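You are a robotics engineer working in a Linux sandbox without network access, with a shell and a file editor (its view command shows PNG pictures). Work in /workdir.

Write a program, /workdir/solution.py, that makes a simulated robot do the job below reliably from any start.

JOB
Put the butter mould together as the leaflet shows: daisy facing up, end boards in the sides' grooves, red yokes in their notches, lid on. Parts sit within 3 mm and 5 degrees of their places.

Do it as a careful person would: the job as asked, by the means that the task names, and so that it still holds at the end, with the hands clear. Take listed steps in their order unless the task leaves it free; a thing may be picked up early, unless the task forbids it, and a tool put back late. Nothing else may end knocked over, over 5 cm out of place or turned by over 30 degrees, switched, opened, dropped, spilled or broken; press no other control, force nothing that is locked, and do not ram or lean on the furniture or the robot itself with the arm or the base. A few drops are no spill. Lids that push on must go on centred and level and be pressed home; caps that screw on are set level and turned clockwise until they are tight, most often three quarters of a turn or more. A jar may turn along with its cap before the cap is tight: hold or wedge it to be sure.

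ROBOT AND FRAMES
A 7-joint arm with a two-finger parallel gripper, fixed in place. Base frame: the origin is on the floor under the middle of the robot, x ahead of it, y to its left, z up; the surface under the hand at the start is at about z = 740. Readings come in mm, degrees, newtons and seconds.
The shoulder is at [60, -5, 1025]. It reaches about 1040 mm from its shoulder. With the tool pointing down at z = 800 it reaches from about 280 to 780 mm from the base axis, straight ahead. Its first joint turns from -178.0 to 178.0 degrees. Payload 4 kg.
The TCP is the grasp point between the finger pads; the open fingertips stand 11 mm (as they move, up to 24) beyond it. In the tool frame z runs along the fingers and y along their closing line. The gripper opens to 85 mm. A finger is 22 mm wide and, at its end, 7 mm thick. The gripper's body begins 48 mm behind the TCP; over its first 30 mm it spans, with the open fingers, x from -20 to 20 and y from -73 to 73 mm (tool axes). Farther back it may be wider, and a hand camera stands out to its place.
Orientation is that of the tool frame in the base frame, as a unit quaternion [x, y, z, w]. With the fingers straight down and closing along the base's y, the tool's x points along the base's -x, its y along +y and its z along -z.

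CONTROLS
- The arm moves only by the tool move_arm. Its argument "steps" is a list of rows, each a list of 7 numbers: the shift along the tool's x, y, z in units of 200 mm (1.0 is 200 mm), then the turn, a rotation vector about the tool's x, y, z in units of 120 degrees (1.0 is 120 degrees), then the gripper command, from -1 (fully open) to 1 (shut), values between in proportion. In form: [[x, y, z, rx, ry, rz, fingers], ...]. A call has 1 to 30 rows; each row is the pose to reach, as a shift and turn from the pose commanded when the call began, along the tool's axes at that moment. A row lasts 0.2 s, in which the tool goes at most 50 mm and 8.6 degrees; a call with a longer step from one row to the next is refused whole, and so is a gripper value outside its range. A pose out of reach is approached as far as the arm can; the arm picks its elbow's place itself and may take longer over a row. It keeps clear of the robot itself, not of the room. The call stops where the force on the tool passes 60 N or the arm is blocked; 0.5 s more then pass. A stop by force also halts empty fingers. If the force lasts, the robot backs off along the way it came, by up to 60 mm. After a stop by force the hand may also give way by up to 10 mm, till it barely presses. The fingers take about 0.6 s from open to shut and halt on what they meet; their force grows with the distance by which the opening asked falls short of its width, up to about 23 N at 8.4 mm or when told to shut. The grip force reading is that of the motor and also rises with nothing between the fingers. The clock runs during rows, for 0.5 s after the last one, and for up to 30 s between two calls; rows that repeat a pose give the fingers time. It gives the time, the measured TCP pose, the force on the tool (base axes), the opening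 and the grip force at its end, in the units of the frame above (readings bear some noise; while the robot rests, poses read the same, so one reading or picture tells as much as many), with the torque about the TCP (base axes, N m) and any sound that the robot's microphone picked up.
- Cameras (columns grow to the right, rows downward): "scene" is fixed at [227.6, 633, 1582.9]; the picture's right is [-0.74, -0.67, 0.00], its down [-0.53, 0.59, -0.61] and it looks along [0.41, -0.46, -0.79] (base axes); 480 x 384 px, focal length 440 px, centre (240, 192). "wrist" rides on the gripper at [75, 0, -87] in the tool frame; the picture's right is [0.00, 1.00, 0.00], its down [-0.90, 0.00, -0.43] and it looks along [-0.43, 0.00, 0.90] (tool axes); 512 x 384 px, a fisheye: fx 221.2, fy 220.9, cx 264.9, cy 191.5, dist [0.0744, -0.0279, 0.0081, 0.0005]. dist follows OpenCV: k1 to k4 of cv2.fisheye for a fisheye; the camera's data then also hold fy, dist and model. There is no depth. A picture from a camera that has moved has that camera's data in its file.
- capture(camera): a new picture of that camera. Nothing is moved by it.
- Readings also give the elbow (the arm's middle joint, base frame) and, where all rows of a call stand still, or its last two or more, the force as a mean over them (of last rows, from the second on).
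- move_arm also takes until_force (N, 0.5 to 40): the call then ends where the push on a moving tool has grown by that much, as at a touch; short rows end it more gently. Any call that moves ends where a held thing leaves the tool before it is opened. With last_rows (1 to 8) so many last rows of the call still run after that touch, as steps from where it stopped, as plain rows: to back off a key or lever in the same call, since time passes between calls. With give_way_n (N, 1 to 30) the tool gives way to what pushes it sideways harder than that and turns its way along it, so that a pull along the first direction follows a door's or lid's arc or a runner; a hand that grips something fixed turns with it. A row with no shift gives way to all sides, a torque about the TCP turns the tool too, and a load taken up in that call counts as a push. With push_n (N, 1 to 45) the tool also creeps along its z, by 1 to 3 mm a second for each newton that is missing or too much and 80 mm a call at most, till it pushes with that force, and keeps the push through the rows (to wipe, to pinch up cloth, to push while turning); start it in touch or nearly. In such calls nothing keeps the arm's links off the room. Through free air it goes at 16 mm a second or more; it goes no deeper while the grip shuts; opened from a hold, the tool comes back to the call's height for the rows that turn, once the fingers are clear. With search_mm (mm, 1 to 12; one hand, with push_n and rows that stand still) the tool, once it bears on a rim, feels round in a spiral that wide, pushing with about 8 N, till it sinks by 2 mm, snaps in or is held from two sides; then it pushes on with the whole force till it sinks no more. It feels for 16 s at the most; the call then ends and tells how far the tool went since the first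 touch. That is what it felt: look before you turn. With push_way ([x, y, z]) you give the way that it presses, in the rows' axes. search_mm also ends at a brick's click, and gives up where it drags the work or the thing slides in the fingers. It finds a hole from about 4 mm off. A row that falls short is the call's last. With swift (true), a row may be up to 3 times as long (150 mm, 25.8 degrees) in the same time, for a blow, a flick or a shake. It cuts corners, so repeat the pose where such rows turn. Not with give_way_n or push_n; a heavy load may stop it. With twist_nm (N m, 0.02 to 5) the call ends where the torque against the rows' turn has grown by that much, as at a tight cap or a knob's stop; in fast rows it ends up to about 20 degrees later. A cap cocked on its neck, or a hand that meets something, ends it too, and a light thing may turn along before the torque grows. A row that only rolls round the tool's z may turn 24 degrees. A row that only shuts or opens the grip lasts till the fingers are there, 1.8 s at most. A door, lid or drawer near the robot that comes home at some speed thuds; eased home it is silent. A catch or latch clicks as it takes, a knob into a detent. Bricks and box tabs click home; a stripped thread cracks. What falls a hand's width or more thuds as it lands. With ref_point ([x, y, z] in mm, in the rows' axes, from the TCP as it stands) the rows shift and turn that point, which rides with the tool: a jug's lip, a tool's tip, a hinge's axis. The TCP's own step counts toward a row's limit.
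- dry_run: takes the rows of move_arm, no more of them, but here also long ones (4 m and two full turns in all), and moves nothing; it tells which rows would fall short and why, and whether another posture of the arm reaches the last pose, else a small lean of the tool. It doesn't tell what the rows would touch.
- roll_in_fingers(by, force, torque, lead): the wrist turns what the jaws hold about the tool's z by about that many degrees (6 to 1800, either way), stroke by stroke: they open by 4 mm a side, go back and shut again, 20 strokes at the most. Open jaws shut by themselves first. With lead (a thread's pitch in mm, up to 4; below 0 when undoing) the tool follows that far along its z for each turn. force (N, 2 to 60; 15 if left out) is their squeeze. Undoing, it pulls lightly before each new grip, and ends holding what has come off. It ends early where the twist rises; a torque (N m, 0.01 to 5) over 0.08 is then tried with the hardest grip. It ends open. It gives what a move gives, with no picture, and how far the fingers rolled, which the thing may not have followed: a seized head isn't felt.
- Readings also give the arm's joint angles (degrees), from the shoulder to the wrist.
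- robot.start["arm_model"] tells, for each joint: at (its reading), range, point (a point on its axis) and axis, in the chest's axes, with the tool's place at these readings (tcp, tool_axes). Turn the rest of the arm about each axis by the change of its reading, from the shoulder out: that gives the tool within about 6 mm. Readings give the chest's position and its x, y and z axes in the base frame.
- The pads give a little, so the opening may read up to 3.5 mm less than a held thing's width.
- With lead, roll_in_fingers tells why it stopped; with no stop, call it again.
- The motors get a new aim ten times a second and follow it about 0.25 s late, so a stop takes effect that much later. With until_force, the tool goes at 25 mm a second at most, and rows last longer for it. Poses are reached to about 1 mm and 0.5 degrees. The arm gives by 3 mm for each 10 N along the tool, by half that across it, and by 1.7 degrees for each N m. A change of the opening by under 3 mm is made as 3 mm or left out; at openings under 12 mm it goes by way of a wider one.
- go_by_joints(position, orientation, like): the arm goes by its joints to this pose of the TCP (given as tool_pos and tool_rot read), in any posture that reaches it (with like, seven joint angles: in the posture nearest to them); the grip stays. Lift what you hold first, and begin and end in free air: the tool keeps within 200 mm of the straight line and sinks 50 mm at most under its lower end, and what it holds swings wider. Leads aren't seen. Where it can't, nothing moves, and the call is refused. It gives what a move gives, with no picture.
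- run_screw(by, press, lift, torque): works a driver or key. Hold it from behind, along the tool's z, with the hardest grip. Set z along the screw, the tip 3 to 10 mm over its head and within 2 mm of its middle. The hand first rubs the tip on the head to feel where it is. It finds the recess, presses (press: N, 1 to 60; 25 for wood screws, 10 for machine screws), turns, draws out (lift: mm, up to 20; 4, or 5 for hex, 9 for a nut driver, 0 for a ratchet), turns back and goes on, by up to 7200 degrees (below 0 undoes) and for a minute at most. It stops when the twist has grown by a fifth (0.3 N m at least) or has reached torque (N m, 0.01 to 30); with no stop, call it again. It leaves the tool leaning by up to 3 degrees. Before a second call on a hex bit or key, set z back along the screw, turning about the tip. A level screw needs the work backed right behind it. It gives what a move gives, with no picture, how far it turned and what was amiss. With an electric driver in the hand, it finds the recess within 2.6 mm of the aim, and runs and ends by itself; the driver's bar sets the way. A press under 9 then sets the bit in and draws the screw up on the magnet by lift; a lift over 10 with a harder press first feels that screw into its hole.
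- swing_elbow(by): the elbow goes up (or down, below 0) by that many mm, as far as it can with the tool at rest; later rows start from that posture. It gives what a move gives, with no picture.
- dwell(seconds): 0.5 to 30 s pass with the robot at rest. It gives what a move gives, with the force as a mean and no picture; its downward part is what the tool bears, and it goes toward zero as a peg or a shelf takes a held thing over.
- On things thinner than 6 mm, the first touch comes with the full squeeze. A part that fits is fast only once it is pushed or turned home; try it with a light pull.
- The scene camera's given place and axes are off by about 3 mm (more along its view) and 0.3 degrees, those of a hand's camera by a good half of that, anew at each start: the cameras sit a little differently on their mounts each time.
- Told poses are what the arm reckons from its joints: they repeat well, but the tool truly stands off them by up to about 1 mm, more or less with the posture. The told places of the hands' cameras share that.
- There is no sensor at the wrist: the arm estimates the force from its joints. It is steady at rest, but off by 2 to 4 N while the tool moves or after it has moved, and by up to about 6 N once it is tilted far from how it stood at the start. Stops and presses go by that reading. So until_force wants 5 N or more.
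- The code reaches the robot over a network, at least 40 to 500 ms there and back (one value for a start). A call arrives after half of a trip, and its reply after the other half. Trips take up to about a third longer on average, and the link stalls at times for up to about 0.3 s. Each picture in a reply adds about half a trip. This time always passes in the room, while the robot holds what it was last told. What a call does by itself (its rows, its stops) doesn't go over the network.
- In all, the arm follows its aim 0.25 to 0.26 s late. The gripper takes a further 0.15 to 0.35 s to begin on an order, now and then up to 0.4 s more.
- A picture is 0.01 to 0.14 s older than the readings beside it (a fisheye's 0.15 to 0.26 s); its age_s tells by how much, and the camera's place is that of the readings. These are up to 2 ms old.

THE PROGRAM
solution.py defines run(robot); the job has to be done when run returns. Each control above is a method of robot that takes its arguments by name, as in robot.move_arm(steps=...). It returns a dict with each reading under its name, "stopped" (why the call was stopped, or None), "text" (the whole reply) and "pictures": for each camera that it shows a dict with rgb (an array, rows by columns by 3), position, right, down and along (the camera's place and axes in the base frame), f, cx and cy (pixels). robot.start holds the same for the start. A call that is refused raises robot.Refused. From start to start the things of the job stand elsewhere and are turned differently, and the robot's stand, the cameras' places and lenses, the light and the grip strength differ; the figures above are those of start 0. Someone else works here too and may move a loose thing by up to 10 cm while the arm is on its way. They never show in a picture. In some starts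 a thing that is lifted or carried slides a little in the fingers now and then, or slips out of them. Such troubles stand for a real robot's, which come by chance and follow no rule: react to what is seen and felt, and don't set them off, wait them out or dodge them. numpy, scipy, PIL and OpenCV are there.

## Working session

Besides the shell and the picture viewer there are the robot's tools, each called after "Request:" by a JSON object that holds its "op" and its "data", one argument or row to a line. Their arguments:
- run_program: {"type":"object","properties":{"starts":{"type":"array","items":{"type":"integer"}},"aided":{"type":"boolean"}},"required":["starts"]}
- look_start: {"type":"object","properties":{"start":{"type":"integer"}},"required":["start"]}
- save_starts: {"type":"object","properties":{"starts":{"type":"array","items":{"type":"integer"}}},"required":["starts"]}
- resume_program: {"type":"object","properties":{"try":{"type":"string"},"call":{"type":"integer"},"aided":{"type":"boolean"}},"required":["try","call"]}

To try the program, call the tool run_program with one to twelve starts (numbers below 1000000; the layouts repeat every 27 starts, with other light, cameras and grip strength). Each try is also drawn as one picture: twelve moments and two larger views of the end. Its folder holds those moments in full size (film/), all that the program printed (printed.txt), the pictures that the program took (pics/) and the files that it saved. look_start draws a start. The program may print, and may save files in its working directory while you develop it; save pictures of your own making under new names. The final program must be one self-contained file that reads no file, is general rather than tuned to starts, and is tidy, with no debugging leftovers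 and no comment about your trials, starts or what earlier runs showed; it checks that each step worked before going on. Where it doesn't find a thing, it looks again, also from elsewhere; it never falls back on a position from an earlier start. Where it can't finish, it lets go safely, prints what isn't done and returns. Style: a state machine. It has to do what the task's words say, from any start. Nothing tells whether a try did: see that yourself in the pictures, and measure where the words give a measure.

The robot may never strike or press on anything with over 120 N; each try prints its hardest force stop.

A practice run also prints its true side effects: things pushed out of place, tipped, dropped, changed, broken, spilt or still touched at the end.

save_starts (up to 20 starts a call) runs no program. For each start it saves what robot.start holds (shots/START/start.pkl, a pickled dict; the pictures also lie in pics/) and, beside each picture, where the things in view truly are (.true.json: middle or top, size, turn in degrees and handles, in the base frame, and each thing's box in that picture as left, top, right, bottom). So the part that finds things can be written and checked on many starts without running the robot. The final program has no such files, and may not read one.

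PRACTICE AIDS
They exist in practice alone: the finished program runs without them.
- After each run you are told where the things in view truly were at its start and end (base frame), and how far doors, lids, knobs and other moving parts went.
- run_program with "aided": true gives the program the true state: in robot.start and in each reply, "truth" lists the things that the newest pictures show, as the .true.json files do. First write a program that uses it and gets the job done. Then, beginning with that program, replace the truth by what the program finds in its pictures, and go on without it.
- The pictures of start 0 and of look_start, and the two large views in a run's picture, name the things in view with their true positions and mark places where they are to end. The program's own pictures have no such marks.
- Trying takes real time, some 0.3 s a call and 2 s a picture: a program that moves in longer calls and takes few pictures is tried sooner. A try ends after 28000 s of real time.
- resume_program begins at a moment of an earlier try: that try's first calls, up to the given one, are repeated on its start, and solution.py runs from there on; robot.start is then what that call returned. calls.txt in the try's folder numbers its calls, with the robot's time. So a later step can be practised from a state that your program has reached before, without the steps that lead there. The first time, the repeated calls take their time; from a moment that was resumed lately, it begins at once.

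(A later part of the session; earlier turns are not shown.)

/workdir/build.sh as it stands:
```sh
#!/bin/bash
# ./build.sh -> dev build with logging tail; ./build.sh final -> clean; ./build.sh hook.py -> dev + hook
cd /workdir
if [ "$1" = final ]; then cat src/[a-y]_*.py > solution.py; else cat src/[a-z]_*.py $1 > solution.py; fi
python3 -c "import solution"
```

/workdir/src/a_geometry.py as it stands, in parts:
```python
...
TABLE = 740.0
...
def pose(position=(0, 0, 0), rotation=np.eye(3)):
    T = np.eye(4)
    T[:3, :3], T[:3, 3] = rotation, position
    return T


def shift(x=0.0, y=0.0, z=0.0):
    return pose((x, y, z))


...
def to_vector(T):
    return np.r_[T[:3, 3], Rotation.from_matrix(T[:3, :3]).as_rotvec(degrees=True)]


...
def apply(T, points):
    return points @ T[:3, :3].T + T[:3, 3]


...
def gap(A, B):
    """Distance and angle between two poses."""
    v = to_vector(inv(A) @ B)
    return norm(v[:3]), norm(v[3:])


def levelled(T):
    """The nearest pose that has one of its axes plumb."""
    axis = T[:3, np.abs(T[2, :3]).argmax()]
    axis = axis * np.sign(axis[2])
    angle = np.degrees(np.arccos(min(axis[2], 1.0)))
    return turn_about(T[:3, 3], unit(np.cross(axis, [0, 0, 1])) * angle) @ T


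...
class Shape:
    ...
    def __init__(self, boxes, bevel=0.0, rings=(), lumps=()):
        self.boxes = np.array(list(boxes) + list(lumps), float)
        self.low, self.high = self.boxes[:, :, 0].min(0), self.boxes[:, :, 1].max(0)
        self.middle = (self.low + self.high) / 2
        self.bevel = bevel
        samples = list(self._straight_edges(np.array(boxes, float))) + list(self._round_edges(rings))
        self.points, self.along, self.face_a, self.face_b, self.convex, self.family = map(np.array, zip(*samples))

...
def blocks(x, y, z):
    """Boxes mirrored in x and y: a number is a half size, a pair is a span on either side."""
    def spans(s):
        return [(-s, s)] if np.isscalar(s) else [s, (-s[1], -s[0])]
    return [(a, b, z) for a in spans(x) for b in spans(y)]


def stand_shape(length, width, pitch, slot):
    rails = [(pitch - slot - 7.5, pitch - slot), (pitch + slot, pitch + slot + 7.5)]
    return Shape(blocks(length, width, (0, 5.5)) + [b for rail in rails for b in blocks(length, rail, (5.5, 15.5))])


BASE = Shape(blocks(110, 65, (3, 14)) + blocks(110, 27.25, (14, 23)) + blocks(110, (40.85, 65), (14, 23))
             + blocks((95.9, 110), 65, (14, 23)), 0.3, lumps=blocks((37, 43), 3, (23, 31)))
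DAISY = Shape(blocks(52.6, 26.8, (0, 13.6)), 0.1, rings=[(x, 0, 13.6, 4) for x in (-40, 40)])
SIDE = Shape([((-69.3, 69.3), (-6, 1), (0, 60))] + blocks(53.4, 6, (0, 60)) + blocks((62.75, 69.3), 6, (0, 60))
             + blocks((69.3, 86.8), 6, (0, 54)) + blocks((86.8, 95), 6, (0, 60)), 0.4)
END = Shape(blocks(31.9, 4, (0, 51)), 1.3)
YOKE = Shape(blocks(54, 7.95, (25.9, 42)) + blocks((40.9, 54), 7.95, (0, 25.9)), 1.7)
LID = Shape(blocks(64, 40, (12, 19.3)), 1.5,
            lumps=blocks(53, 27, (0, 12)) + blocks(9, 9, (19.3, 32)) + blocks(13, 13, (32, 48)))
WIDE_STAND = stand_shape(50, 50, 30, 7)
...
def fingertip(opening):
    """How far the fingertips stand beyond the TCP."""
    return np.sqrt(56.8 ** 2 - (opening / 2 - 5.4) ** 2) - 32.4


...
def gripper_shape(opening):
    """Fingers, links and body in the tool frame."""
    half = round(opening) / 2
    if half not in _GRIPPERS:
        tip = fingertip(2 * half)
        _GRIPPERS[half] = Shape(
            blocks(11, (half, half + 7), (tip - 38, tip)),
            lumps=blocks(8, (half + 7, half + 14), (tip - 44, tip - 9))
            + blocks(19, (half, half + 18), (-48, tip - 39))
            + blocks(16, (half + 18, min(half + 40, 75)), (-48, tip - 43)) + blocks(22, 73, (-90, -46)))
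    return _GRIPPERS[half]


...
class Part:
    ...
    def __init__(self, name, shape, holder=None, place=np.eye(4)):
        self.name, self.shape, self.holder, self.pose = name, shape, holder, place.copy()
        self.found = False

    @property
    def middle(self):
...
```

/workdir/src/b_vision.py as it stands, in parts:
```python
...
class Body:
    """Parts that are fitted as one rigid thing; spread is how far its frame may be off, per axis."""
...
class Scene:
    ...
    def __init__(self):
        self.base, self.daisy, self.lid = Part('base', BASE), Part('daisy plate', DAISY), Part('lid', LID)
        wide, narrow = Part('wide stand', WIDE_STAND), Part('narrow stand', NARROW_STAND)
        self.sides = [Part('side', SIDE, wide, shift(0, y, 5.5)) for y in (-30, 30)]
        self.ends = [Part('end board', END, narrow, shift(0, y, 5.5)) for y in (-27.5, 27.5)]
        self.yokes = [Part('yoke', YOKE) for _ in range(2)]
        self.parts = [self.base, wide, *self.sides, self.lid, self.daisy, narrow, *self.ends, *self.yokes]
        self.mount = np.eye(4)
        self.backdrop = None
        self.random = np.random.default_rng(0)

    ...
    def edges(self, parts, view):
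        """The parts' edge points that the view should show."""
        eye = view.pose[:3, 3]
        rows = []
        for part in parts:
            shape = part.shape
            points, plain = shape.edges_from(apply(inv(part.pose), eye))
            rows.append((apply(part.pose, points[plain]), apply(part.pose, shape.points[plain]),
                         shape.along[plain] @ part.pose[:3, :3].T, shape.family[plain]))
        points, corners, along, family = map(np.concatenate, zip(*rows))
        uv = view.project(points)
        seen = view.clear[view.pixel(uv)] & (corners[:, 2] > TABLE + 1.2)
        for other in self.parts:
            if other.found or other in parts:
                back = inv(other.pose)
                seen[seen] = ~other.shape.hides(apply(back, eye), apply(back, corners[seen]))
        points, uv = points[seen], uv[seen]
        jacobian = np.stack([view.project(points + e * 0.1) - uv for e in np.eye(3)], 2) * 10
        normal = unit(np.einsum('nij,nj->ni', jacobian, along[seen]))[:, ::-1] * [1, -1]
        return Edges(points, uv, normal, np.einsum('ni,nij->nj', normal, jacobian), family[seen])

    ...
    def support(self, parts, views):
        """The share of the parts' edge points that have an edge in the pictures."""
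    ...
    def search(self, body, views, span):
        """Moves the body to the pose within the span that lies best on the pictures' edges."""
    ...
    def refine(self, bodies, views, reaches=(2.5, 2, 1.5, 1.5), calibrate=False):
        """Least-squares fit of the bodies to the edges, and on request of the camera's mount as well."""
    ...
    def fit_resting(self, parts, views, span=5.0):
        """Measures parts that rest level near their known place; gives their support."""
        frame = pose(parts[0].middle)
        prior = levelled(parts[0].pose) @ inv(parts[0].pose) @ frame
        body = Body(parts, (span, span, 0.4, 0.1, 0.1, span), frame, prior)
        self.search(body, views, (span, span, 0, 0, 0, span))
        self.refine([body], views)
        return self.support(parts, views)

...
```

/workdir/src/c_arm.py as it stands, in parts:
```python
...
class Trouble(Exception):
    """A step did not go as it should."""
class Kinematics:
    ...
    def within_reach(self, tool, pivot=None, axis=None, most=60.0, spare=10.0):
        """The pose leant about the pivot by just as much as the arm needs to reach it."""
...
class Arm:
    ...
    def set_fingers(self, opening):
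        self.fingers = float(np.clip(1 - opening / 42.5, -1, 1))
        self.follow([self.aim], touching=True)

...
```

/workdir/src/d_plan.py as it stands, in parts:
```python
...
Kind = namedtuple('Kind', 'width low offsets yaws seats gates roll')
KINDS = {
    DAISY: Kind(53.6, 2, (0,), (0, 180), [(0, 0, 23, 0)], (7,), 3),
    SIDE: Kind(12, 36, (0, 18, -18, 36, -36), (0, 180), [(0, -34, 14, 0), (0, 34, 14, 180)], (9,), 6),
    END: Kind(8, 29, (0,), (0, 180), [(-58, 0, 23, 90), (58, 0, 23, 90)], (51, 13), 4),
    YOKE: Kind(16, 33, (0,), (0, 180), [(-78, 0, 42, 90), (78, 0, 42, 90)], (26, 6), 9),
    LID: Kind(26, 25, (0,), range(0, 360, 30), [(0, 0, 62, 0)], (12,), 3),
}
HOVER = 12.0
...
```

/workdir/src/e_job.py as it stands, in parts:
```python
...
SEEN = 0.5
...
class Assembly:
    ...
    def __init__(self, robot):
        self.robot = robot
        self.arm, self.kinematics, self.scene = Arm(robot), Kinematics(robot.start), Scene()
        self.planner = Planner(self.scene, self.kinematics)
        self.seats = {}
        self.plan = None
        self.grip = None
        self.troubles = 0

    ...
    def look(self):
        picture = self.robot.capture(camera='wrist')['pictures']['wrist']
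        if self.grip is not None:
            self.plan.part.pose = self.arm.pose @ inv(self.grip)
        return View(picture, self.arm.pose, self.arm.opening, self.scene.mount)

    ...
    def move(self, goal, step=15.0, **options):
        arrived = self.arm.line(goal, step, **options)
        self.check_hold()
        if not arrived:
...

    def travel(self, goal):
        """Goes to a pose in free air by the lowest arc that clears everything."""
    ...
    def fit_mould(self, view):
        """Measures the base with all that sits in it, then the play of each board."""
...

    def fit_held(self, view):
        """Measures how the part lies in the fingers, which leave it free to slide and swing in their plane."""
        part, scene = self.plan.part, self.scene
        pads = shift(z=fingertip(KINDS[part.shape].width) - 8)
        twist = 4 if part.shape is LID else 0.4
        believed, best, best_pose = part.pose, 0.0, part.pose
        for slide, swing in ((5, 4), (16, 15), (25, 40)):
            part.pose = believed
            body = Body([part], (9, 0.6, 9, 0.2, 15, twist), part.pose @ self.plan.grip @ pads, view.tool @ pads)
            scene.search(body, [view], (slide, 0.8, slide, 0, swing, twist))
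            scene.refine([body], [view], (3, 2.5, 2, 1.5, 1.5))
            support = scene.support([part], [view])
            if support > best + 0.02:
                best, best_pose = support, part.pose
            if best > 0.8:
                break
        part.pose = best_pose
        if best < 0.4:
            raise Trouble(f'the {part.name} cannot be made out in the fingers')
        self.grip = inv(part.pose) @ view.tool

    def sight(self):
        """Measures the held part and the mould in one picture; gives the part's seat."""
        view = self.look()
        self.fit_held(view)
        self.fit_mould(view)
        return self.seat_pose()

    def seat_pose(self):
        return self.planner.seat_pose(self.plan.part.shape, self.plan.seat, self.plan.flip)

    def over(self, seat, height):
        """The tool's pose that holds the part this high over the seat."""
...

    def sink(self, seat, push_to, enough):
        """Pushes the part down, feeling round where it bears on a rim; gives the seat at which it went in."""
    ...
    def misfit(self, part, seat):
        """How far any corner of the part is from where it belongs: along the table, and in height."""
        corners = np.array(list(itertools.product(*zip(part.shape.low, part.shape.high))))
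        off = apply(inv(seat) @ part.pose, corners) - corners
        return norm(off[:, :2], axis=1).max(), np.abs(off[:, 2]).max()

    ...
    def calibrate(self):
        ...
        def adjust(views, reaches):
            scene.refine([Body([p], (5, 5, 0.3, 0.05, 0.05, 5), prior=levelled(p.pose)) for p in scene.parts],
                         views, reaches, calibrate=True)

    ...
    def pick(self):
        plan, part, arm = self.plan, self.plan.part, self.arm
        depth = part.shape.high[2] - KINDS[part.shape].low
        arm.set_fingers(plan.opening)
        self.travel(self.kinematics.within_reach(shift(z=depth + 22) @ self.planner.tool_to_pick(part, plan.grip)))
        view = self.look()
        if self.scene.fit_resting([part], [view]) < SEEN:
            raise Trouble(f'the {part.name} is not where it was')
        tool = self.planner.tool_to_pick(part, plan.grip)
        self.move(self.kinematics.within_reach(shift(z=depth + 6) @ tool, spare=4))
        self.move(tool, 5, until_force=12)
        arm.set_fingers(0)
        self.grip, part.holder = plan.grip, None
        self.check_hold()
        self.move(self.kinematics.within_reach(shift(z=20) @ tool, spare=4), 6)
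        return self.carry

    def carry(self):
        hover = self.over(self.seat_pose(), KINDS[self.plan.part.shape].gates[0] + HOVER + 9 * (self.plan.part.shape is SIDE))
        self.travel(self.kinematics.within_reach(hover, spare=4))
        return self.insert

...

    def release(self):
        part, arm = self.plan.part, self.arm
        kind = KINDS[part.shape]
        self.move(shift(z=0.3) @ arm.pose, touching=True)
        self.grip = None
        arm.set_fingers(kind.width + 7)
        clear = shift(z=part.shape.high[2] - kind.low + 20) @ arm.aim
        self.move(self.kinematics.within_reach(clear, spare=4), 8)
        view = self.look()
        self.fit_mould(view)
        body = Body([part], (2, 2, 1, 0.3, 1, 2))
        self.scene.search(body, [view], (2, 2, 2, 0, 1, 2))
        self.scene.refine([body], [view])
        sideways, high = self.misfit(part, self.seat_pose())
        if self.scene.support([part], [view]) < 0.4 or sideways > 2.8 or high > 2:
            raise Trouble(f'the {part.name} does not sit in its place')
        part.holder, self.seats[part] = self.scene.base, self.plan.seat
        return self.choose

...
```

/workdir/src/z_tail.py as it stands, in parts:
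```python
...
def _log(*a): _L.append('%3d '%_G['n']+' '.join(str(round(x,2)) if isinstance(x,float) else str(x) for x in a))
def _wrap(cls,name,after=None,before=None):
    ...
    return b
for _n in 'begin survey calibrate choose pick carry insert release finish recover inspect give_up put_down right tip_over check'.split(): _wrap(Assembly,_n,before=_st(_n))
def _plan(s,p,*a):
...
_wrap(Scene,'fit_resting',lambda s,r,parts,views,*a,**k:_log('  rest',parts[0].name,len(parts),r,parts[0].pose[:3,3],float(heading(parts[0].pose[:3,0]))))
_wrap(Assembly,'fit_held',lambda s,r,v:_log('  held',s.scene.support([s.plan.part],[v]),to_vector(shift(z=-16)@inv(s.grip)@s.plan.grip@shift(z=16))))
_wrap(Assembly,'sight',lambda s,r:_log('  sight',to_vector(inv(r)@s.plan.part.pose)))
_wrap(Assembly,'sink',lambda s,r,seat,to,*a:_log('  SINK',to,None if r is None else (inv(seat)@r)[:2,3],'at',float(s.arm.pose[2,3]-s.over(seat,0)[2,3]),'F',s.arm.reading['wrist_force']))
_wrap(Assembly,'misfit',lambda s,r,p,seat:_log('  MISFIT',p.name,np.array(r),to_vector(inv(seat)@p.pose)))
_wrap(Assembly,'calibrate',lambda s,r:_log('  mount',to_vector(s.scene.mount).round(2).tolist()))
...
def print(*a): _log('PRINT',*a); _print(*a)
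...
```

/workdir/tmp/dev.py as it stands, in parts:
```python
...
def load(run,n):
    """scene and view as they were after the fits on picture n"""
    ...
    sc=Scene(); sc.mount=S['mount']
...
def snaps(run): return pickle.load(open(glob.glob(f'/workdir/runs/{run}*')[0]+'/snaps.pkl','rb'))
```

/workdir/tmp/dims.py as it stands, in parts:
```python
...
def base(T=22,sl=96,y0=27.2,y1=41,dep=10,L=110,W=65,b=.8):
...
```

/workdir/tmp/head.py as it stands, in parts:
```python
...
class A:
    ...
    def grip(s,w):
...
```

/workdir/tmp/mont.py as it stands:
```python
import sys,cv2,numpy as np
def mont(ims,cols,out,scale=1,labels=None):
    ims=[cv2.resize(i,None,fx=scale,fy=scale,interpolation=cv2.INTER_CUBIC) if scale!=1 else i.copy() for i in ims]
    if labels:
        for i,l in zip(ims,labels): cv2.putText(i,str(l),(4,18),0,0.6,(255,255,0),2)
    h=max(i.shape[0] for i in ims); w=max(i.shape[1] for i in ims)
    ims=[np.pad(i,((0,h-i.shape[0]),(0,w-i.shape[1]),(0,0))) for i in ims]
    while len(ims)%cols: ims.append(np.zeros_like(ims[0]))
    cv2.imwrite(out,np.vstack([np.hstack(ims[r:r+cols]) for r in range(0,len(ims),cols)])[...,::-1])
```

View /workdir/tmp/o.png

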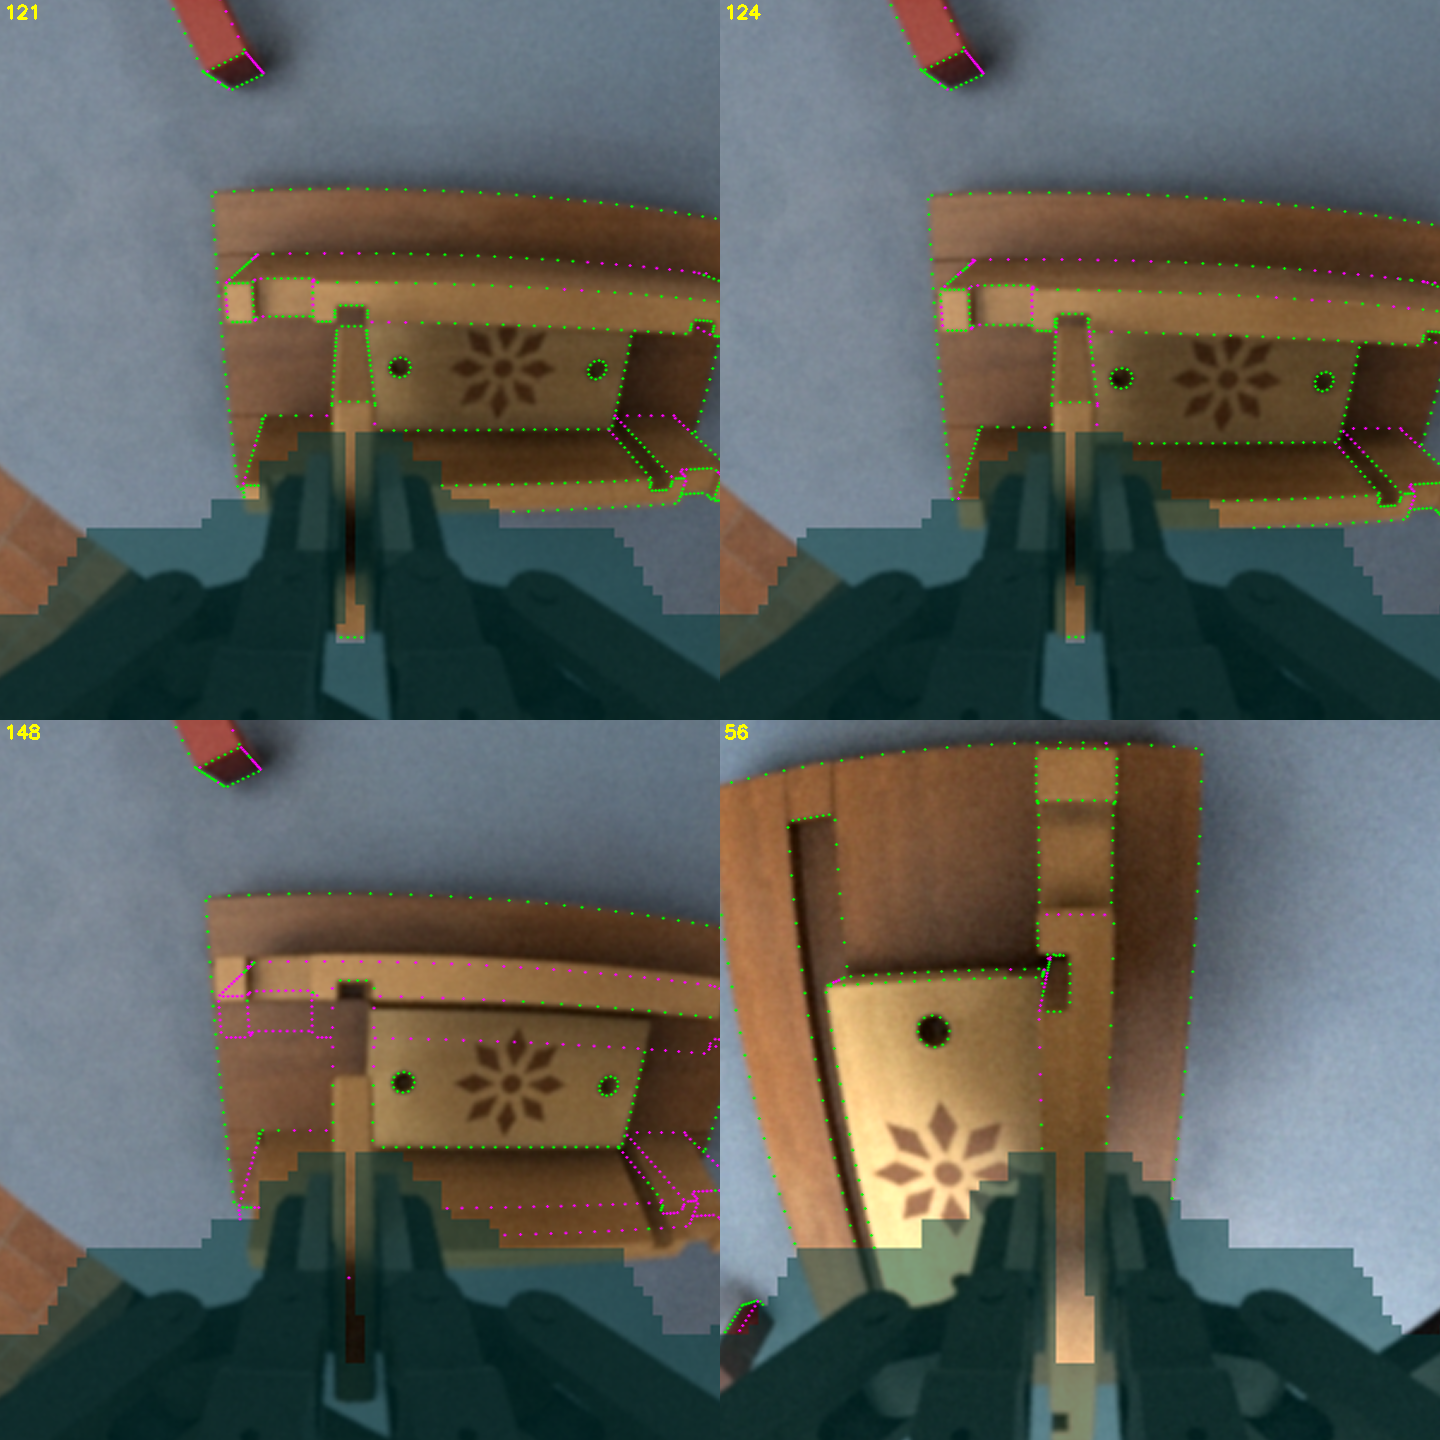

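```bash
cd /workdir/tmp && cat > t2.py <<'E'
from dev import *
A=snaps('010_start1')
print(A[112]['truth'][:3])
for n in (39,69,112,121,124,148):
    print(n,[(t['name'][:9],t.get('middle'),t.get('size')) for t in A[n]['truth'] if any(k in t['name'] for k in ('side','daisy','end b'))])
ims=[]
for n in (56,87,121,31):
    sc,v,S=load('010_start1',n); ims.append(cv2.resize((255*(v.image/255).clip(0,1)**0.6).astype(np.uint8)[170:384,190:340],None,fx=2.5,fy=2.5,interpolation=cv2.INTER_CUBIC))
mont(ims,4,'o.png',1)
E
python3 t2.py; grep -n '^1[2-4][0-9] ' ../runs/010_start1/log.txt | cut -c5-150
```

```text
[{'name': 'mould base', 'centre': [429.0, 203.0, 756.0], 'size': [220.0, 130.0, 31.0], 'yaw': -44.0, 'tilt': 0, 'foot_top_z': [740.0, 771.0]}, {'name': 'daisy plate', 'centre': [430.0, 203.0, 771.0], 'size': [105.0, 54.0, 14.0], 'yaw': 136.0, 'tilt': 0, 'foot_top_z': [764.0, 778.0]}, {'name': 'grooved side', 'centre': [406.0, 179.0, 786.0], 'size': [190.0, 12.0, 60.0], 'yaw': -44.0, 'tilt': 0, 'foot_top_z': [756.0, 816.0]}]
39 [('daisy pla', None, [105.0, 54.0, 14.0]), ('grooved s', None, [190.0, 12.0, 60.0]), ('end board', None, [64.0, 8.0, 51.0]), ('grooved s', None, [190.0, 12.0, 60.0]), ('end board', None, [64.0, 8.0, 51.0])]
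69 [('daisy pla', None, [105.0, 54.0, 14.0]), ('grooved s', None, [190.0, 12.0, 60.0]), ('end board', None, [64.0, 8.0, 51.0]), ('grooved s', None, [190.0, 12.0, 60.0]), ('end board', None, [64.0, 8.0, 51.0])]
112 [('daisy pla', None, [105.0, 54.0, 14.0]), ('grooved s', None, [190.0, 12.0, 60.0]), ('end board', None, [64.0, 8.0, 51.0]), ('grooved s', None, [190.0, 12.0, 60.0]), ('end board', None, [64.0, 8.0, 51.0])]
121 [('daisy pla', None, [105.0, 54.0, 14.0]), ('grooved s', None, [190.0, 12.0, 60.0]), ('end board', None, [64.0, 8.0, 51.0]), ('grooved s', None, [190.0, 12.0, 60.0]), ('end board', None, [64.0, 8.0, 51.0])]
124 [('daisy pla', None, [105.0, 54.0, 14.0]), ('grooved s', None, [190.0, 12.0, 60.0]), ('end board', None, [64.0, 8.0, 51.0]), ('grooved s', None, [190.0, 12.0, 60.0]), ('end board', None, [64.0, 8.0, 51.0])]
148 [('daisy pla', None, [105.0, 54.0, 14.0]), ('grooved s', None, [190.0, 12.0, 60.0]), ('end board', None, [64.0, 8.0, 51.0]), ('grooved s', None, [190.0, 12.0, 60.0]), ('end board', None, [64.0, 8.0, 51.0])]
120    . move 28 228.0 [386.4, 243.3, 880.6] F [-1.0, 0.1, 0.6] w 8.0 q [ 45  25  12 109  -7  47  16] 
120 STATE insert cpu 26
121   held 0.97 [ 0.1  0.3 -0.9  0.  -0.6  0.1]
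121   rest base 4 0.83 [430.  203.1 742.6] 136.07
121   sight [ 1.2 -0.3 62.6  0.1 -0.7 -0.3]
122    . move 2 229.7 [386.4, 243.3, 876.6] F [-0.5, -0.3, -0.4] w 8.0 q [ 45  25  12 110  -7  45  17] 
123    . move 2 230.8 [386.4, 243.3, 872.7] F [-0.9, -0.2, 0.5] w 8.0 q [ 45  26  12 110  -7  44  17] 
124   held 0.83 [ 3.   0.3 -4.4  0.1  2.4  0. ]
124   rest base 4 0.82 [429.9 203.3 742.8] 136.07
124   sight [-4.2 -0.2 58.   0.2  3.   0.2]
125    . move 3 232.7 [386.0, 242.1, 869.8] F [-0.1, 0.1, 6.7] w 8.0 q [ 45  27  12 108  -6  48  16] 
126    . move 4 234.2 [385.8, 241.9, 863.8] F [-1.0, 0.5, 6.2] w 8.0 q [ 45  28  12 108  -6  47  16] 
127    . move 2 235.3 [385.4, 241.3, 863.6] F [-1.9, 1.0, 5.4] w 8.0 q [ 45  28  12 108  -7  47  16] 
127   SINK 47.5 [-0.   1.1] at 48.68 F [-1.9, 1.0, 5.4]
128    . move 10 238.0 [386.6, 241.7, 828.9] F [-0.3, 1.5, 0.4] w 8.0 q [ 44  32  10 110  -8  41  17] 
129    . move 4 239.6 [386.8, 241.5, 824.9] F [-0.1, 2.9, 3.0] w 8.0 q [ 44  32  10 110  -8  41  17] 
129   SINK 9.5 [-0.  0.] at 9.98 F [-0.1, 2.9, 3.0]
130    . move 7 241.7 [387.3, 242.2, 819.8] F [-1.5, -0.1, 15.6] w 8.0 q [ 44  33  10 110  -8  40  17] 
131    . move 2 242.8 [387.7, 242.0, 819.2] F [-3.0, 1.1, 16.0] w 8.0 q [ 44  33  10 110  -8  39  17] 
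132    . move 2 244.0 [387.9, 242.1, 819.2] F [-2.9, -0.1, 15.2] w 8.0 q [ 44  33  10 110  -8  40  17] 
133    . move 2 245.1 [387.9, 242.2, 819.2] F [-1.7, -0.5, 15.1] w 8.0 q [ 44  33  10 110  -8  40  17] 
134    . move 2 246.2 [387.8, 242.2, 819.2] F [-0.4, -0.9, 14.9] w 8.0 q [ 44  33  10 110  -8  39  17] 
135    . move 2 247.3 [387.7, 242.1, 819.1] F [0.0, 0.5, 14.6] w 8.0 q [ 44  33  10 111  -8  39  17] 
136    . move 2 248.5 [387.7, 242.0, 819.1] F [-1.1, 2.3, 14.5] w 8.0 q [ 44  33  10 111  -8  39  17] 
137    . move 2 249.7 [387.8, 241.9, 819.1] F [-2.6, 2.6, 14.6] w 8.0 q [ 44  33  10 110  -8  39  18] 
138    . move 2 250.8 [388.0, 242.0, 819.1] F [-4.3, 1.4, 15.4] w 8.0 q [ 44  33  10 110  -8  40  17] 
139    . move 2 252.0 [388.2, 242.2, 819.0] F [-3.0, -1.7, 15.6] w 8.0 q [ 44  33  10 110  -8  40  17] 
140    . move 2 253.1 [388.0, 242.5, 818.7] F [-1.8, -2.2, 15.3] w 8.0 q [ 44  33  10 110  -8  40  17] 
141    . move 2 254.2 [387.9, 242.7, 818.6] F [-0.8, -2.5, 15.1] w 8.0 q [ 44  33  10 110  -8  40  17] 
142    . move 2 255.2 [387.6, 242.7, 818.6] F [0.6, -1.6, 14.8] w 8.0 q [ 44  33  10 110  -8  39  17] 
143    . move 2 256.4 [387.6, 242.6, 818.8] F [1.4, -0.2, 14.2] w 8.0 q [ 44  33  10 111  -8  39  17] 
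144    . move 2 257.5 [387.3, 242.3, 818.7] F [1.7, 1.5, 13.8] w 8.0 q [ 44  33  10 111  -8  39  17] 
145    . move 2 258.6 [387.2, 242.1, 818.6] F [0.5, 1.9, 14.2] w 8.0 q [ 44  33  10 111  -8  39  17] 
146    . move 2 259.8 [387.3, 241.7, 818.3] F [-2.3, 2.3, 14.8] w 8.0 q [ 43  33  10 111  -8  39  18] 
146   SINK -2 None at 3.38 F [-2.3, 2.3, 14.8]
147    . move 14 263.4 [385.4, 242.2, 872.8] F [-0.8, 0.1, -0.8] w 8.0 q [ 45  27  11 107  -6  48  15] 
148   held 0.58 [ 21.5   0.2   6.3   0.  -10.   -0.1]
148   rest base 4 0.39 [429.7 202.8 742.6] 136.06
148 PRINT insert: the mould is not where it was
```

View /workdir/tmp/o.png

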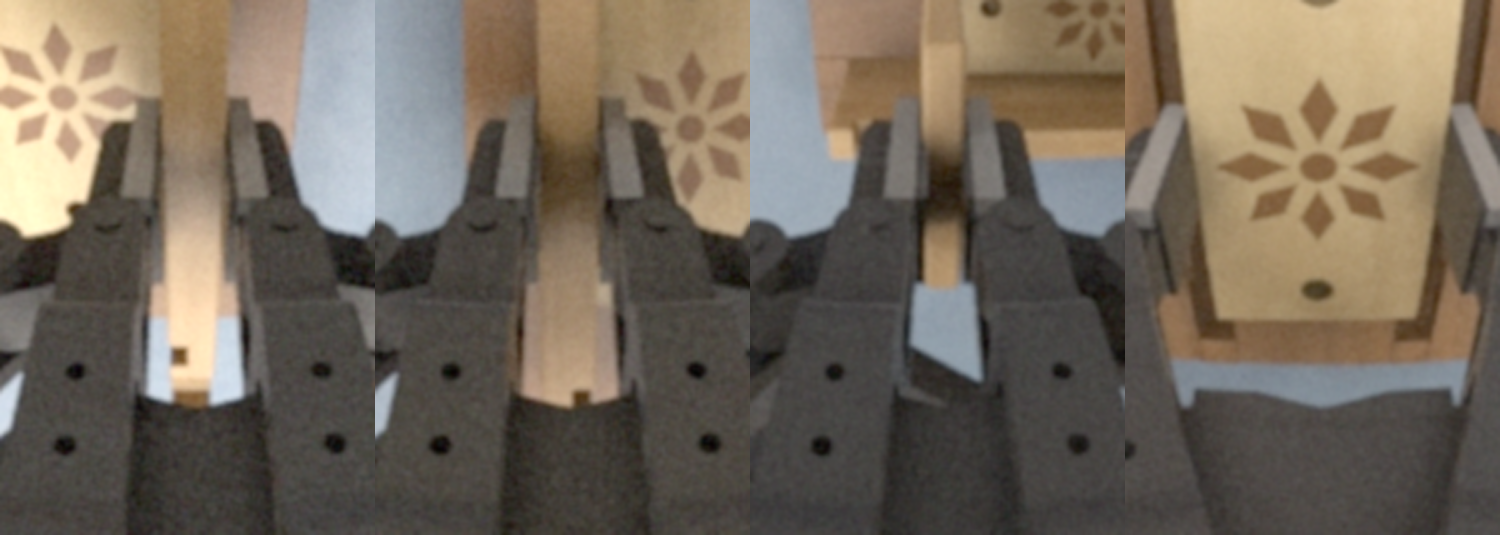

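```bash
cd /workdir/tmp && cat > t2.py <<'E'
from dev import *
A=snaps('010_start1')
for n in (5,13,112,148):
    print(n)
    for t in A[n]['truth']: print('   ',t['name'][:12],t['centre'],t['size'],t['yaw'],t['tilt'],t['foot_top_z'],{k:v for k,v in t.items() if k not in('name','centre','size','yaw','tilt','foot_top_z')})
E
python3 t2.py
```

```text
5
    mould base [429.0, 203.0, 756.0] [220.0, 130.0, 31.0] -44.0 0 [740.0, 771.0] {}
    daisy plate [438.0, -18.0, 747.0] [105.0, 54.0, 14.0] 61.0 0 [740.0, 754.0] {}
    grooved side [635.0, 395.0, 776.0] [190.0, 12.0, 60.0] -69.0 0 [746.0, 806.0] {}
    end board [669.0, 18.0, 771.0] [64.0, 8.0, 51.0] -57.0 0 [746.0, 797.0] {}
    locking yoke [453.0, 401.0, 761.0] [108.0, 16.0, 42.0] -111.0 0 [740.0, 782.0] {}
    grooved side [691.0, 416.0, 776.0] [190.0, 12.0, 60.0] -69.0 0 [746.0, 806.0] {}
    end board [715.0, 48.0, 771.0] [64.0, 8.0, 51.0] -57.0 0 [746.0, 797.0] {}
    locking yoke [558.0, 444.0, 761.0] [108.0, 16.0, 42.0] -94.0 0 [740.0, 782.0] {}
    mould lid [678.0, -167.0, 764.0] [128.0, 80.0, 48.0] 173.0 0 [740.0, 788.0] {}
    narrow dryin [692.0, 33.0, 748.0] [50.0, 95.0, 16.0] -57.0 0 [740.0, 756.0] {}
13
    mould base [429.0, 203.0, 756.0] [220.0, 130.0, 31.0] -44.0 0 [740.0, 771.0] {}
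    daisy plate [438.0, -18.0, 747.0] [105.0, 54.0, 14.0] 61.0 0 [740.0, 754.0] {}
    grooved side [635.0, 395.0, 776.0] [190.0, 12.0, 60.0] -69.0 0 [746.0, 806.0] {}
    end board [669.0, 18.0, 771.0] [64.0, 8.0, 51.0] -57.0 0 [746.0, 797.0] {}
    locking yoke [453.0, 401.0, 761.0] [108.0, 16.0, 42.0] -111.0 0 [740.0, 782.0] {}
    grooved side [691.0, 416.0, 776.0] [190.0, 12.0, 60.0] -69.0 0 [746.0, 806.0] {}
    end board [715.0, 48.0, 771.0] [64.0, 8.0, 51.0] -57.0 0 [746.0, 797.0] {}
    locking yoke [558.0, 444.0, 761.0] [108.0, 16.0, 42.0] -94.0 0 [740.0, 782.0] {}
    mould lid [678.0, -167.0, 764.0] [128.0, 80.0, 48.0] 173.0 0 [740.0, 788.0] {}
    wide drying  [663.0, 405.0, 748.0] [100.0, 100.0, 16.0] -69.0 0 [740.0, 756.0] {}
112
    mould base [429.0, 203.0, 756.0] [220.0, 130.0, 31.0] -44.0 0 [740.0, 771.0] {}
    daisy plate [430.0, 203.0, 771.0] [105.0, 54.0, 14.0] 136.0 0 [764.0, 778.0] {}
    grooved side [406.0, 179.0, 786.0] [190.0, 12.0, 60.0] -44.0 0 [756.0, 816.0] {}
    end board [669.0, 18.0, 771.0] [64.0, 8.0, 51.0] -57.0 0 [746.0, 797.0] {}
    locking yoke [453.0, 401.0, 761.0] [108.0, 16.0, 42.0] -111.0 0 [740.0, 782.0] {}
    grooved side [453.0, 228.0, 786.0] [190.0, 12.0, 60.0] 136.0 0 [756.0, 816.0] {}
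    end board [715.0, 48.0, 771.0] [64.0, 8.0, 51.0] -57.0 0 [746.0, 797.0] {}
    locking yoke [558.0, 444.0, 761.0] [108.0, 16.0, 42.0] -94.0 0 [740.0, 782.0] {}
    mould lid [678.0, -167.0, 764.0] [128.0, 80.0, 48.0] 173.0 0 [740.0, 788.0] {}
    wide drying  [663.0, 405.0, 748.0] [100.0, 100.0, 16.0] -69.0 0 [740.0, 756.0] {}
    narrow dryin [692.0, 33.0, 748.0] [50.0, 95.0, 16.0] -57.0 0 [740.0, 756.0] {}
148
    mould base [429.0, 203.0, 756.0] [220.0, 130.0, 31.0] -44.0 0 [740.0, 771.0] {}
    daisy plate [430.0, 203.0, 771.0] [105.0, 54.0, 14.0] 136.0 0 [764.0, 778.0] {}
    grooved side [401.0, 172.0, 787.0] [190.0, 12.0, 60.0] -44.0 17 [757.0, 818.0] {}
    end board [382.0, 238.0, 858.0] [64.0, 8.0, 51.0] 47.0 45 [817.0, 899.0] {}
    locking yoke [453.0, 401.0, 761.0] [108.0, 16.0, 42.0] -111.0 0 [740.0, 782.0] {}
    grooved side [456.0, 231.0, 786.0] [190.0, 12.0, 60.0] 136.0 12 [756.0, 817.0] {}
    end board [715.0, 48.0, 771.0] [64.0, 8.0, 51.0] -57.0 0 [746.0, 797.0] {}
    locking yoke [558.0, 444.0, 761.0] [108.0, 16.0, 42.0] -94.0 0 [740.0, 782.0] {}
    mould lid [678.0, -167.0, 764.0] [128.0, 80.0, 48.0] 173.0 0 [740.0, 788.0] {}
    wide drying  [663.0, 405.0, 748.0] [100.0, 100.0, 16.0] -69.0 0 [740.0, 756.0] {}
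    narrow dryin [692.0, 33.0, 748.0] [50.0, 95.0, 16.0] -57.0 0 [740.0, 756.0] {}
```

```bash
cd /workdir && python3 - <<'E'
def sub(f,*pairs):
    s=open(f).read()
    for a,b in pairs:
        assert s.count(a)==1,(f,a,s.count(a))
        s=s.replace(a,b)
    open(f,'w').write(s)
open('tmp/sub.py','w').write('''def sub(f,*pairs):
    f='/workdir/'+f; s=open(f).read()
    for a,b in pairs:
        assert s.count(a)==1,(f,a,s.count(a))
        s=s.replace(a,b)
    open(f,'w').write(s)
def between(f,a,b,new):
    f='/workdir/'+f; s=open(f).read(); assert s.count(a)==1,(a,s.count(a))
    i=s.index(a); j=s.index(b,i+len(a)) if b else len(s)
    open(f,'w').write(s[:i]+new+s[j:])
''')
import sys; sys.path.insert(0,'tmp')
from sub import *
sub('src/a_geometry.py',
("(0, 5.5)) + [b for rail in rails for b in blocks(length, rail, (5.5, 15.5))])","(0, 6)) + [b for rail in rails for b in blocks(length, rail, (6, 16))])"),
("""blocks(110, 65, (3, 14)) + blocks(110, 27.25, (14, 23)) + blocks(110, (40.85, 65), (14, 23))
             + blocks((95.9, 110), 65, (14, 23)), 0.3, lumps=blocks((37, 43), 3, (23, 31)))""",
"""blocks(110, 65, (4, 16)) + blocks(110, 27.25, (16, 24)) + blocks(110, (40.8, 65), (16, 24))
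             + blocks((95.8, 110), 65, (16, 24)), 0.3, lumps=blocks((37, 43), 3, (24, 31)) + blocks(95, 50, (0, 4)))"""),
("blocks(52.6, 26.8, (0, 13.6)), 0.1, rings=[(x, 0, 13.6, 4)","blocks(52.5, 26.75, (0, 14)), 0.1, rings=[(x, 0, 14, 4)"),
("blocks(64, 40, (12, 19.3))","blocks(64, 40, (12, 20))"),("(19.3, 32)","(20, 32)"),
("blocks(22, 73, (-90, -46))","blocks(22, 73, (-90, -56))"),
("blocks(19, (half, half + 18), (-48, tip - 39))","blocks(19, (half, half + 18), (-56, tip - 39))"),
("75)), (-48, tip - 43))","75)), (-56, tip - 43))"),
("""        self.bevel = bevel
""","""        self.corners = np.array([c for box in self.boxes for c in itertools.product(*box)])
        self.bevel = bevel
"""),
("""        self.found = False

""","""        self.floor = TABLE + place[2, 3]
        self.found = self.foot_hidden = False

    @property
    def settled(self):
        \"\"\"Its pose, made level and set on its floor.\"\"\"
        T = levelled(self.pose)
        return shift(z=self.floor - apply(T, self.shape.corners)[:, 2].min()) @ T

"""))
sub('src/b_vision.py',
("shift(0, y, 5.5)) for y in (-30","shift(0, y, 6)) for y in (-30"),("shift(0, y, 5.5)) for y in (-27","shift(0, y, 6)) for y in (-27"),
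("""            rows.append((apply(part.pose, points[plain])""","""            plain &= (shape.points[:, 2] > 1) | (not part.foot_hidden)
            rows.append((apply(part.pose, points[plain])"""),
("prior = levelled(parts[0].pose) @","prior = parts[0].settled @"))
sub('src/d_plan.py',
("Kind(53.6, 2, (0,), (0, 180), [(0, 0, 23, 0)]","Kind(53.5, 2, (0,), (0, 180), [(0, 0, 24, 0)]"),
("[(0, -34, 14, 0), (0, 34, 14, 180)], (9,)","[(0, -34, 16, 0), (0, 34, 16, 180)], (8,)"),
("[(-58, 0, 23, 90), (58, 0, 23, 90)], (51, 13)","[(-58, 0, 24, 90), (58, 0, 24, 90)], (52, 14)"),
("[(-78, 0, 42, 90), (78, 0, 42, 90)]","[(-78, 0, 44, 90), (78, 0, 44, 90)]"),("(0, 0, 62, 0)","(0, 0, 64, 0)"))
between('src/e_job.py','    def fit_held(self','    def seat_pose(self','''    def fit_held(self, view, slide, swing):
        """Fits the part in the fingers, which leave it free to slide and swing in their plane; gives its support."""
        part, scene = self.plan.part, self.scene
        part.pose = view.tool @ inv(self.grip)
        pads = view.tool @ shift(z=fingertip(KINDS[part.shape].width) - 8)
        twist = min(swing, 5) if part.shape is LID else 0.3
        body = Body([part], (slide, 0.5, slide, 0.15, swing, twist), pads)
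        if slide > 1:
            scene.search(body, [view], (slide, 0.8, slide, 0, swing, twist))
        scene.refine([body], [view], (1.5, 1.5, 1.2))
        return scene.support([part], [view]), inv(part.pose) @ view.tool

    def has_slid(self, view):
        """Whether another grip explains the picture clearly better than the known one."""
        part = self.plan.part
        part.foot_hidden = part.shape is END
        others = [self.fit_held(view, *span)[0] for span in ((3, 3), (10, 12))]
        support, self.grip = self.fit_held(view, 0.12, 0.12)
        part.foot_hidden = False
        return support < 0.4 or max(others) > support + 0.1

    def sight(self):
        """Measures the held part and the mould in one picture; tells whether the part is held as before."""
        view = self.look()
        if self.has_slid(view):
            return False
        self.fit_mould(view)
        return True

''')
sub('src/e_job.py',("prior=levelled(p.pose)","prior=p.settled"),
("""        corners = np.array(list(itertools.product(*zip(part.shape.low, part.shape.high))))
        off = apply(inv(seat) @ part.pose, corners) - corners""","""        off = apply(inv(seat) @ part.pose, part.shape.corners) - part.shape.corners"""),
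("self.grip, part.holder = plan.grip, None","self.grip, part.holder, self.attempts = plan.grip, None, 0"),
("        self.fit_mould(view)\n        body = Body([part], (2, 2, 1, 0.3, 1, 2))","        self.fit_mould(view)\n        body = Body([part], (2, 2, 0.5, 0.3, 0.3, 2))"),
("(2, 2, 2, 0, 1, 2))","(2, 2, 0, 0, 0, 2))"),("high > 2:","high > 2.8:"))
between('src/e_job.py','    def carry(self','    def release(self','''    def hover(self, aside=0.0):
        shape = self.plan.part.shape
        seat = pose(self.scene.base.pose[:3, 0] * aside) @ self.seat_pose()
        height = KINDS[shape].gates[0] + HOVER + 0.1 * shape.high[0]
        return self.kinematics.within_reach(self.over(seat, height), spare=4)

    def carry(self):
        self.travel(self.hover())
        return self.align

    def gauge(self):
        """Measures anew how a part that has slid lies in the fingers; an end board needs the table behind it."""
        part = self.plan.part
        self.attempts += 1
        if self.attempts > 6:
            raise Trouble(f'the {part.name} does not go in')
        if part.shape is END:
            self.travel(self.hover(1.4 * self.plan.seat[0]))
        view = self.look()
        fits = [self.fit_held(view, *span) for span in ((3, 3), (10, 12), (20, 45))]
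        support, self.grip = max(fits, key=lambda fit: fit[0] - 0.002 * sum(gap(fit[1], self.grip)))
        if support < SEEN:
            raise Trouble(f'the {part.name} cannot be made out in the fingers')
        return self.carry

    def align(self):
        shape = self.plan.part.shape
        if not self.sight():
            return self.gauge
        shy = shift(y=-1.2 if shape is SIDE else 0)
        height = (inv(self.seat_pose()) @ self.plan.part.pose)[2, 3]
        self.move(self.over(self.seat_pose() @ shy, height - 4), 5)
        self.move(self.over(self.seat_pose() @ shy, KINDS[shape].gates[0] + 4), 5)
        return self.insert if self.sight() else self.withdraw

    def insert(self):
        gates, seat = KINDS[self.plan.part.shape].gates, self.seat_pose()
        for gate in gates:
            self.move(self.over(seat, gate + 1.5), 4, touching=gate != gates[0], until_force=15)
            seat = self.sink(seat, gate - 3.5, gate - 2.2)
            if seat is None or gate > 20 and self.has_slid(self.look()):
                return self.withdraw
        return self.withdraw if self.sink(seat, -2, 1.2) is None else self.release

    def withdraw(self):
        self.move(self.hover(), 5)
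        return self.gauge

''')
between('src/z_tail.py',"_wrap(Assembly,'fit_held'","_wrap(Assembly,'sink'","""def _tr(p):
    c=[t for t in _G.get('truth') or [] if p.name[:3] in t['name'] and 'stand' not in t['name']]
    if not c: return ''
    t=min(c,key=lambda t:norm(t['centre']-p.middle)); return 'ERR %s tilt %s est %.1f'%((p.middle-t['centre'])@p.pose[:3,:3],t['tilt'],np.degrees(np.arccos(min(1,p.pose[2,2]))))
_wrap(Assembly,'fit_held',lambda s,r,v,a,b:_log('  held',a,r[0],to_vector(shift(z=-16)@inv(r[1])@s.plan.grip@shift(z=16)),_tr(s.plan.part)))
_wrap(Assembly,'sight',lambda s,r:_log('  sight',r,to_vector(inv(s.seat_pose())@s.plan.part.pose)))
""")
sub('src/z_tail.py',("pick carry insert","pick carry gauge align withdraw insert"),("to_vector(inv(seat)@p.pose))","to_vector(inv(seat)@p.pose),_tr(p))"))
E
./build.sh; cat > lg <<'E'
#!/bin/bash
# ./lg run [from [to]] : log without call lines
awk -v a=${2:-0} -v b=${3:-99999} '$1>=a && $1<=b' /workdir/runs/$1/log.txt | if [ -z "$4" ]; then grep -v '^ *[0-9]* *\. '; else cat; fi | sed 's/  */ /g' | cut -c1-170
E
chmod +x lg
```

```text
(no output)
```

Request:
{"op": "run_program", "data": {
  "starts": [1],
  "aided": true
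}}

```text
start 1: the program ran to its end; ended at 98 s after 38 calls; force stops 0; side effects: none; picture: runs/011_start1/film.png
truly, at the start (base frame, mm): mould base middle [429.0, 203.0, 756.0], turned -44.0 degrees; daisy plate middle [438.0, -18.0, 747.0], turned 61.0 degrees; grooved side middle [635.0, 395.0, 776.0], turned -69.0 degrees; end board middle [669.0, 18.0, 771.0], turned -57.0 degrees; locking yoke middle [453.0, 401.0, 761.0], turned -111.0 degrees; grooved side middle [691.0, 416.0, 776.0], turned -69.0 degrees; end board middle [715.0, 48.0, 771.0], turned -57.0 degrees; locking yoke middle [558.0, 444.0, 761.0], turned -94.0 degrees; mould lid middle [678.0, -167.0, 764.0], turned 173.0 degrees; narrow drying stand middle [692.0, 33.0, 748.0], turned -57.0 degrees
truly, at the end (base frame, mm): mould base middle [429.0, 203.0, 756.0], turned -44.0 degrees; daisy plate middle [430.0, 203.0, 771.0], turned 136.0 degrees; grooved side middle [635.0, 395.0, 776.0], turned -69.0 degrees; end board middle [669.0, 18.0, 771.0], turned -57.0 degrees; locking yoke middle [453.0, 401.0, 761.0], turned -111.0 degrees; grooved side middle [691.0, 416.0, 776.0], turned -69.0 degrees; end board middle [715.0, 48.0, 771.0], turned -57.0 degrees; locking yoke middle [558.0, 444.0, 761.0], turned -94.0 degrees; mould lid middle [678.0, -167.0, 764.0], turned 173.0 degrees; wide drying stand middle [663.0, 405.0, 748.0], turned -69.0 degrees; narrow drying stand middle [692.0, 33.0, 748.0], turned -57.0 degrees
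release: the daisy plate does not sit in its place
```

```bash
cd /workdir && ./lg 011_start1 14 999 1
```

```text
 14 . move 27 52.8 [431.0, 197.9, 881.0] F [-0.1, -1.5, 0.1] w 85.2 q [ 47 28 26 106 -15 49 -89] 
 16 . move 25 58.9 [434.1, 205.5, 880.6] F [-1.4, -1.8, 0.4] w 85.2 q [ 28 27 -1 105 0 48 0] 
 18 . move 25 65.0 [427.1, 207.2, 880.7] F [-0.9, 0.1, 0.6] w 85.2 q [ 10 30 -27 105 17 50 88] 
 19 mount [0.01, 0.94, 2.99, -0.0, -0.06, -0.13]
 19 STATE choose cpu 19
 19 PLAN daisy plate [439.1 -18.1 747.2] (0, 0, 24, 0) cost 0.0 lean 0 x 0 open 69.5 roll 0.0 0.0 j7 63 107
 19 STATE pick cpu 19
 20 . move 1 68.1 [427.1, 207.2, 880.8] F [-1.0, 0.1, 0.6] w 70.0 q [ 10 30 -27 105 17 50 88] 
 21 . move 18 72.4 [438.3, -18.8, 796.6] F [0.2, -0.8, 0.1] w 70.0 q [ -7 33 -5 118 6 30 58] 
 22 rest daisy plate 1 0.9 [438.8 -17.6 740.8] 60.63
 23 . move 3 74.2 [438.5, -17.8, 781.0] F [0.1, -1.5, 1.6] w 70.0 q [ -6 35 -5 119 6 27 58] 
 24 . move 5 76.0 [438.4, -18.2, 763.2] F [0.4, 0.5, -0.2] w 70.0 q [ -6 37 -4 119 6 24 57] 
 25 . move 1 78.1 [438.5, -18.3, 763.4] F [0.4, 0.4, -0.2] w 53.6 q [ -6 37 -4 119 6 24 57] 
 26 . move 5 79.9 [438.8, -17.7, 783.3] F [-0.3, -0.7, -0.3] w 53.6 q [ -6 34 -4 119 5 27 59] 
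 26 STATE carry cpu 19
 27 . move 21 84.9 [429.9, 202.2, 810.3] F [-0.3, -0.2, 1.0] w 53.6 q [ 12 37 -24 109 23 39 86] 
 27 STATE align cpu 19
 28 held 3 0.93 [ 0.2 0.2 0.1 0. 0. -0.2] ERR [ 0.6 -0.4 1. ] tilt 0 est 0.1
 28 held 10 0.93 [ 0.2 0.3 0.1 0. 0. -0.2] ERR [ 0.6 -0.4 0.9] tilt 0 est 0.1
 28 held 0.12 0.93 [ 0.2 0.3 0.1 0. 0. -0.1] ERR [ 0.6 -0.4 1. ] tilt 0 est 0.1
 28 rest base 1 0.97 [429.8 203.2 740.4] 135.98
 28 sight True [-0.4 0.3 23.6 -0.1 -0.1 0.1]
 29 . move 2 86.6 [429.4, 202.8, 806.7] F [-0.6, -1.1, 1.6] w 53.6 q [ 12 37 -24 109 23 38 86] 
 30 . move 3 87.9 [429.9, 202.8, 797.5] F [-0.2, 0.1, 1.9] w 53.6 q [ 13 38 -23 110 24 37 85] 
 31 held 3 0.98 [ 0.4 0.5 0. 0. -0.1 -0. ] ERR [ 0.5 -0.3 1.2] tilt 0 est 0.1
 31 held 10 0.98 [ 0.4 0.5 0. -0. -0.1 -0. ] ERR [ 0.5 -0.3 1.3] tilt 0 est 0.1
 31 held 0.12 0.98 [ 0.4 0.5 0. 0. -0. -0. ] ERR [ 0.5 -0.3 1.2] tilt 0 est 0.1
 31 rest base 1 0.98 [429.7 203.2 740.5] 135.94
 31 sight True [ 0.1 -0.4 10.8 -0.1 -0.1 0.2]
 31 STATE insert cpu 20
 32 . move 2 89.6 [429.1, 202.3, 795.3] F [0.0, 0.1, 1.2] w 53.6 q [ 13 38 -23 110 24 36 85] 
 33 . move 4 91.1 [429.7, 202.6, 790.3] F [-0.5, 0.1, 1.0] w 53.6 q [ 13 39 -23 110 24 36 85] 
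 33 SINK 3.5 [-0. 0.] at 3.55 F [-0.5, 0.1, 1.0]
 34 . move 4 92.7 [430.2, 202.8, 787.5] F [-1.1, 0.9, 3.5] w 53.6 q [ 14 39 -22 110 25 36 84] 
 34 SINK -2 [-0. 0.] at 0.75 F [-1.1, 0.9, 3.5]
 34 STATE release cpu 20
 35 . move 2 93.8 [430.1, 202.7, 787.9] F [-0.4, 0.5, 0.1] w 53.6 q [ 14 39 -22 110 25 36 84] 
 36 . move 1 95.4 [430.2, 202.8, 788.0] F [-0.5, 0.6, 0.6] w 60.8 q [ 14 39 -22 110 25 36 84] 
 37 . move 6 97.3 [430.2, 202.6, 820.1] F [-1.2, -0.4, -0.3] w 60.8 q [ 13 36 -23 108 21 40 88] 
 38 rest base 1 0.99 [429.5 203.1 740.4] 135.93
 38 MISFIT daisy plate [ 2.1 10.7] [ 0.9 1.6 10.5 -0.1 0.2 0.2] ERR [ 1.4 1.9 10.9] tilt 0 est 0.3
 38 PRINT release: the daisy plate does not sit in its place
```

```bash
cd /workdir/tmp && python3 - <<'E'
from sub import *
sub('src/e_job.py',("        self.grip = None\n        arm.set_fingers(kind.width + 7)","        self.grip, part.pose = None, self.seat_pose()\n        arm.set_fingers(kind.width + 7)"))
E
../build.sh
```

```text
(no output)
```

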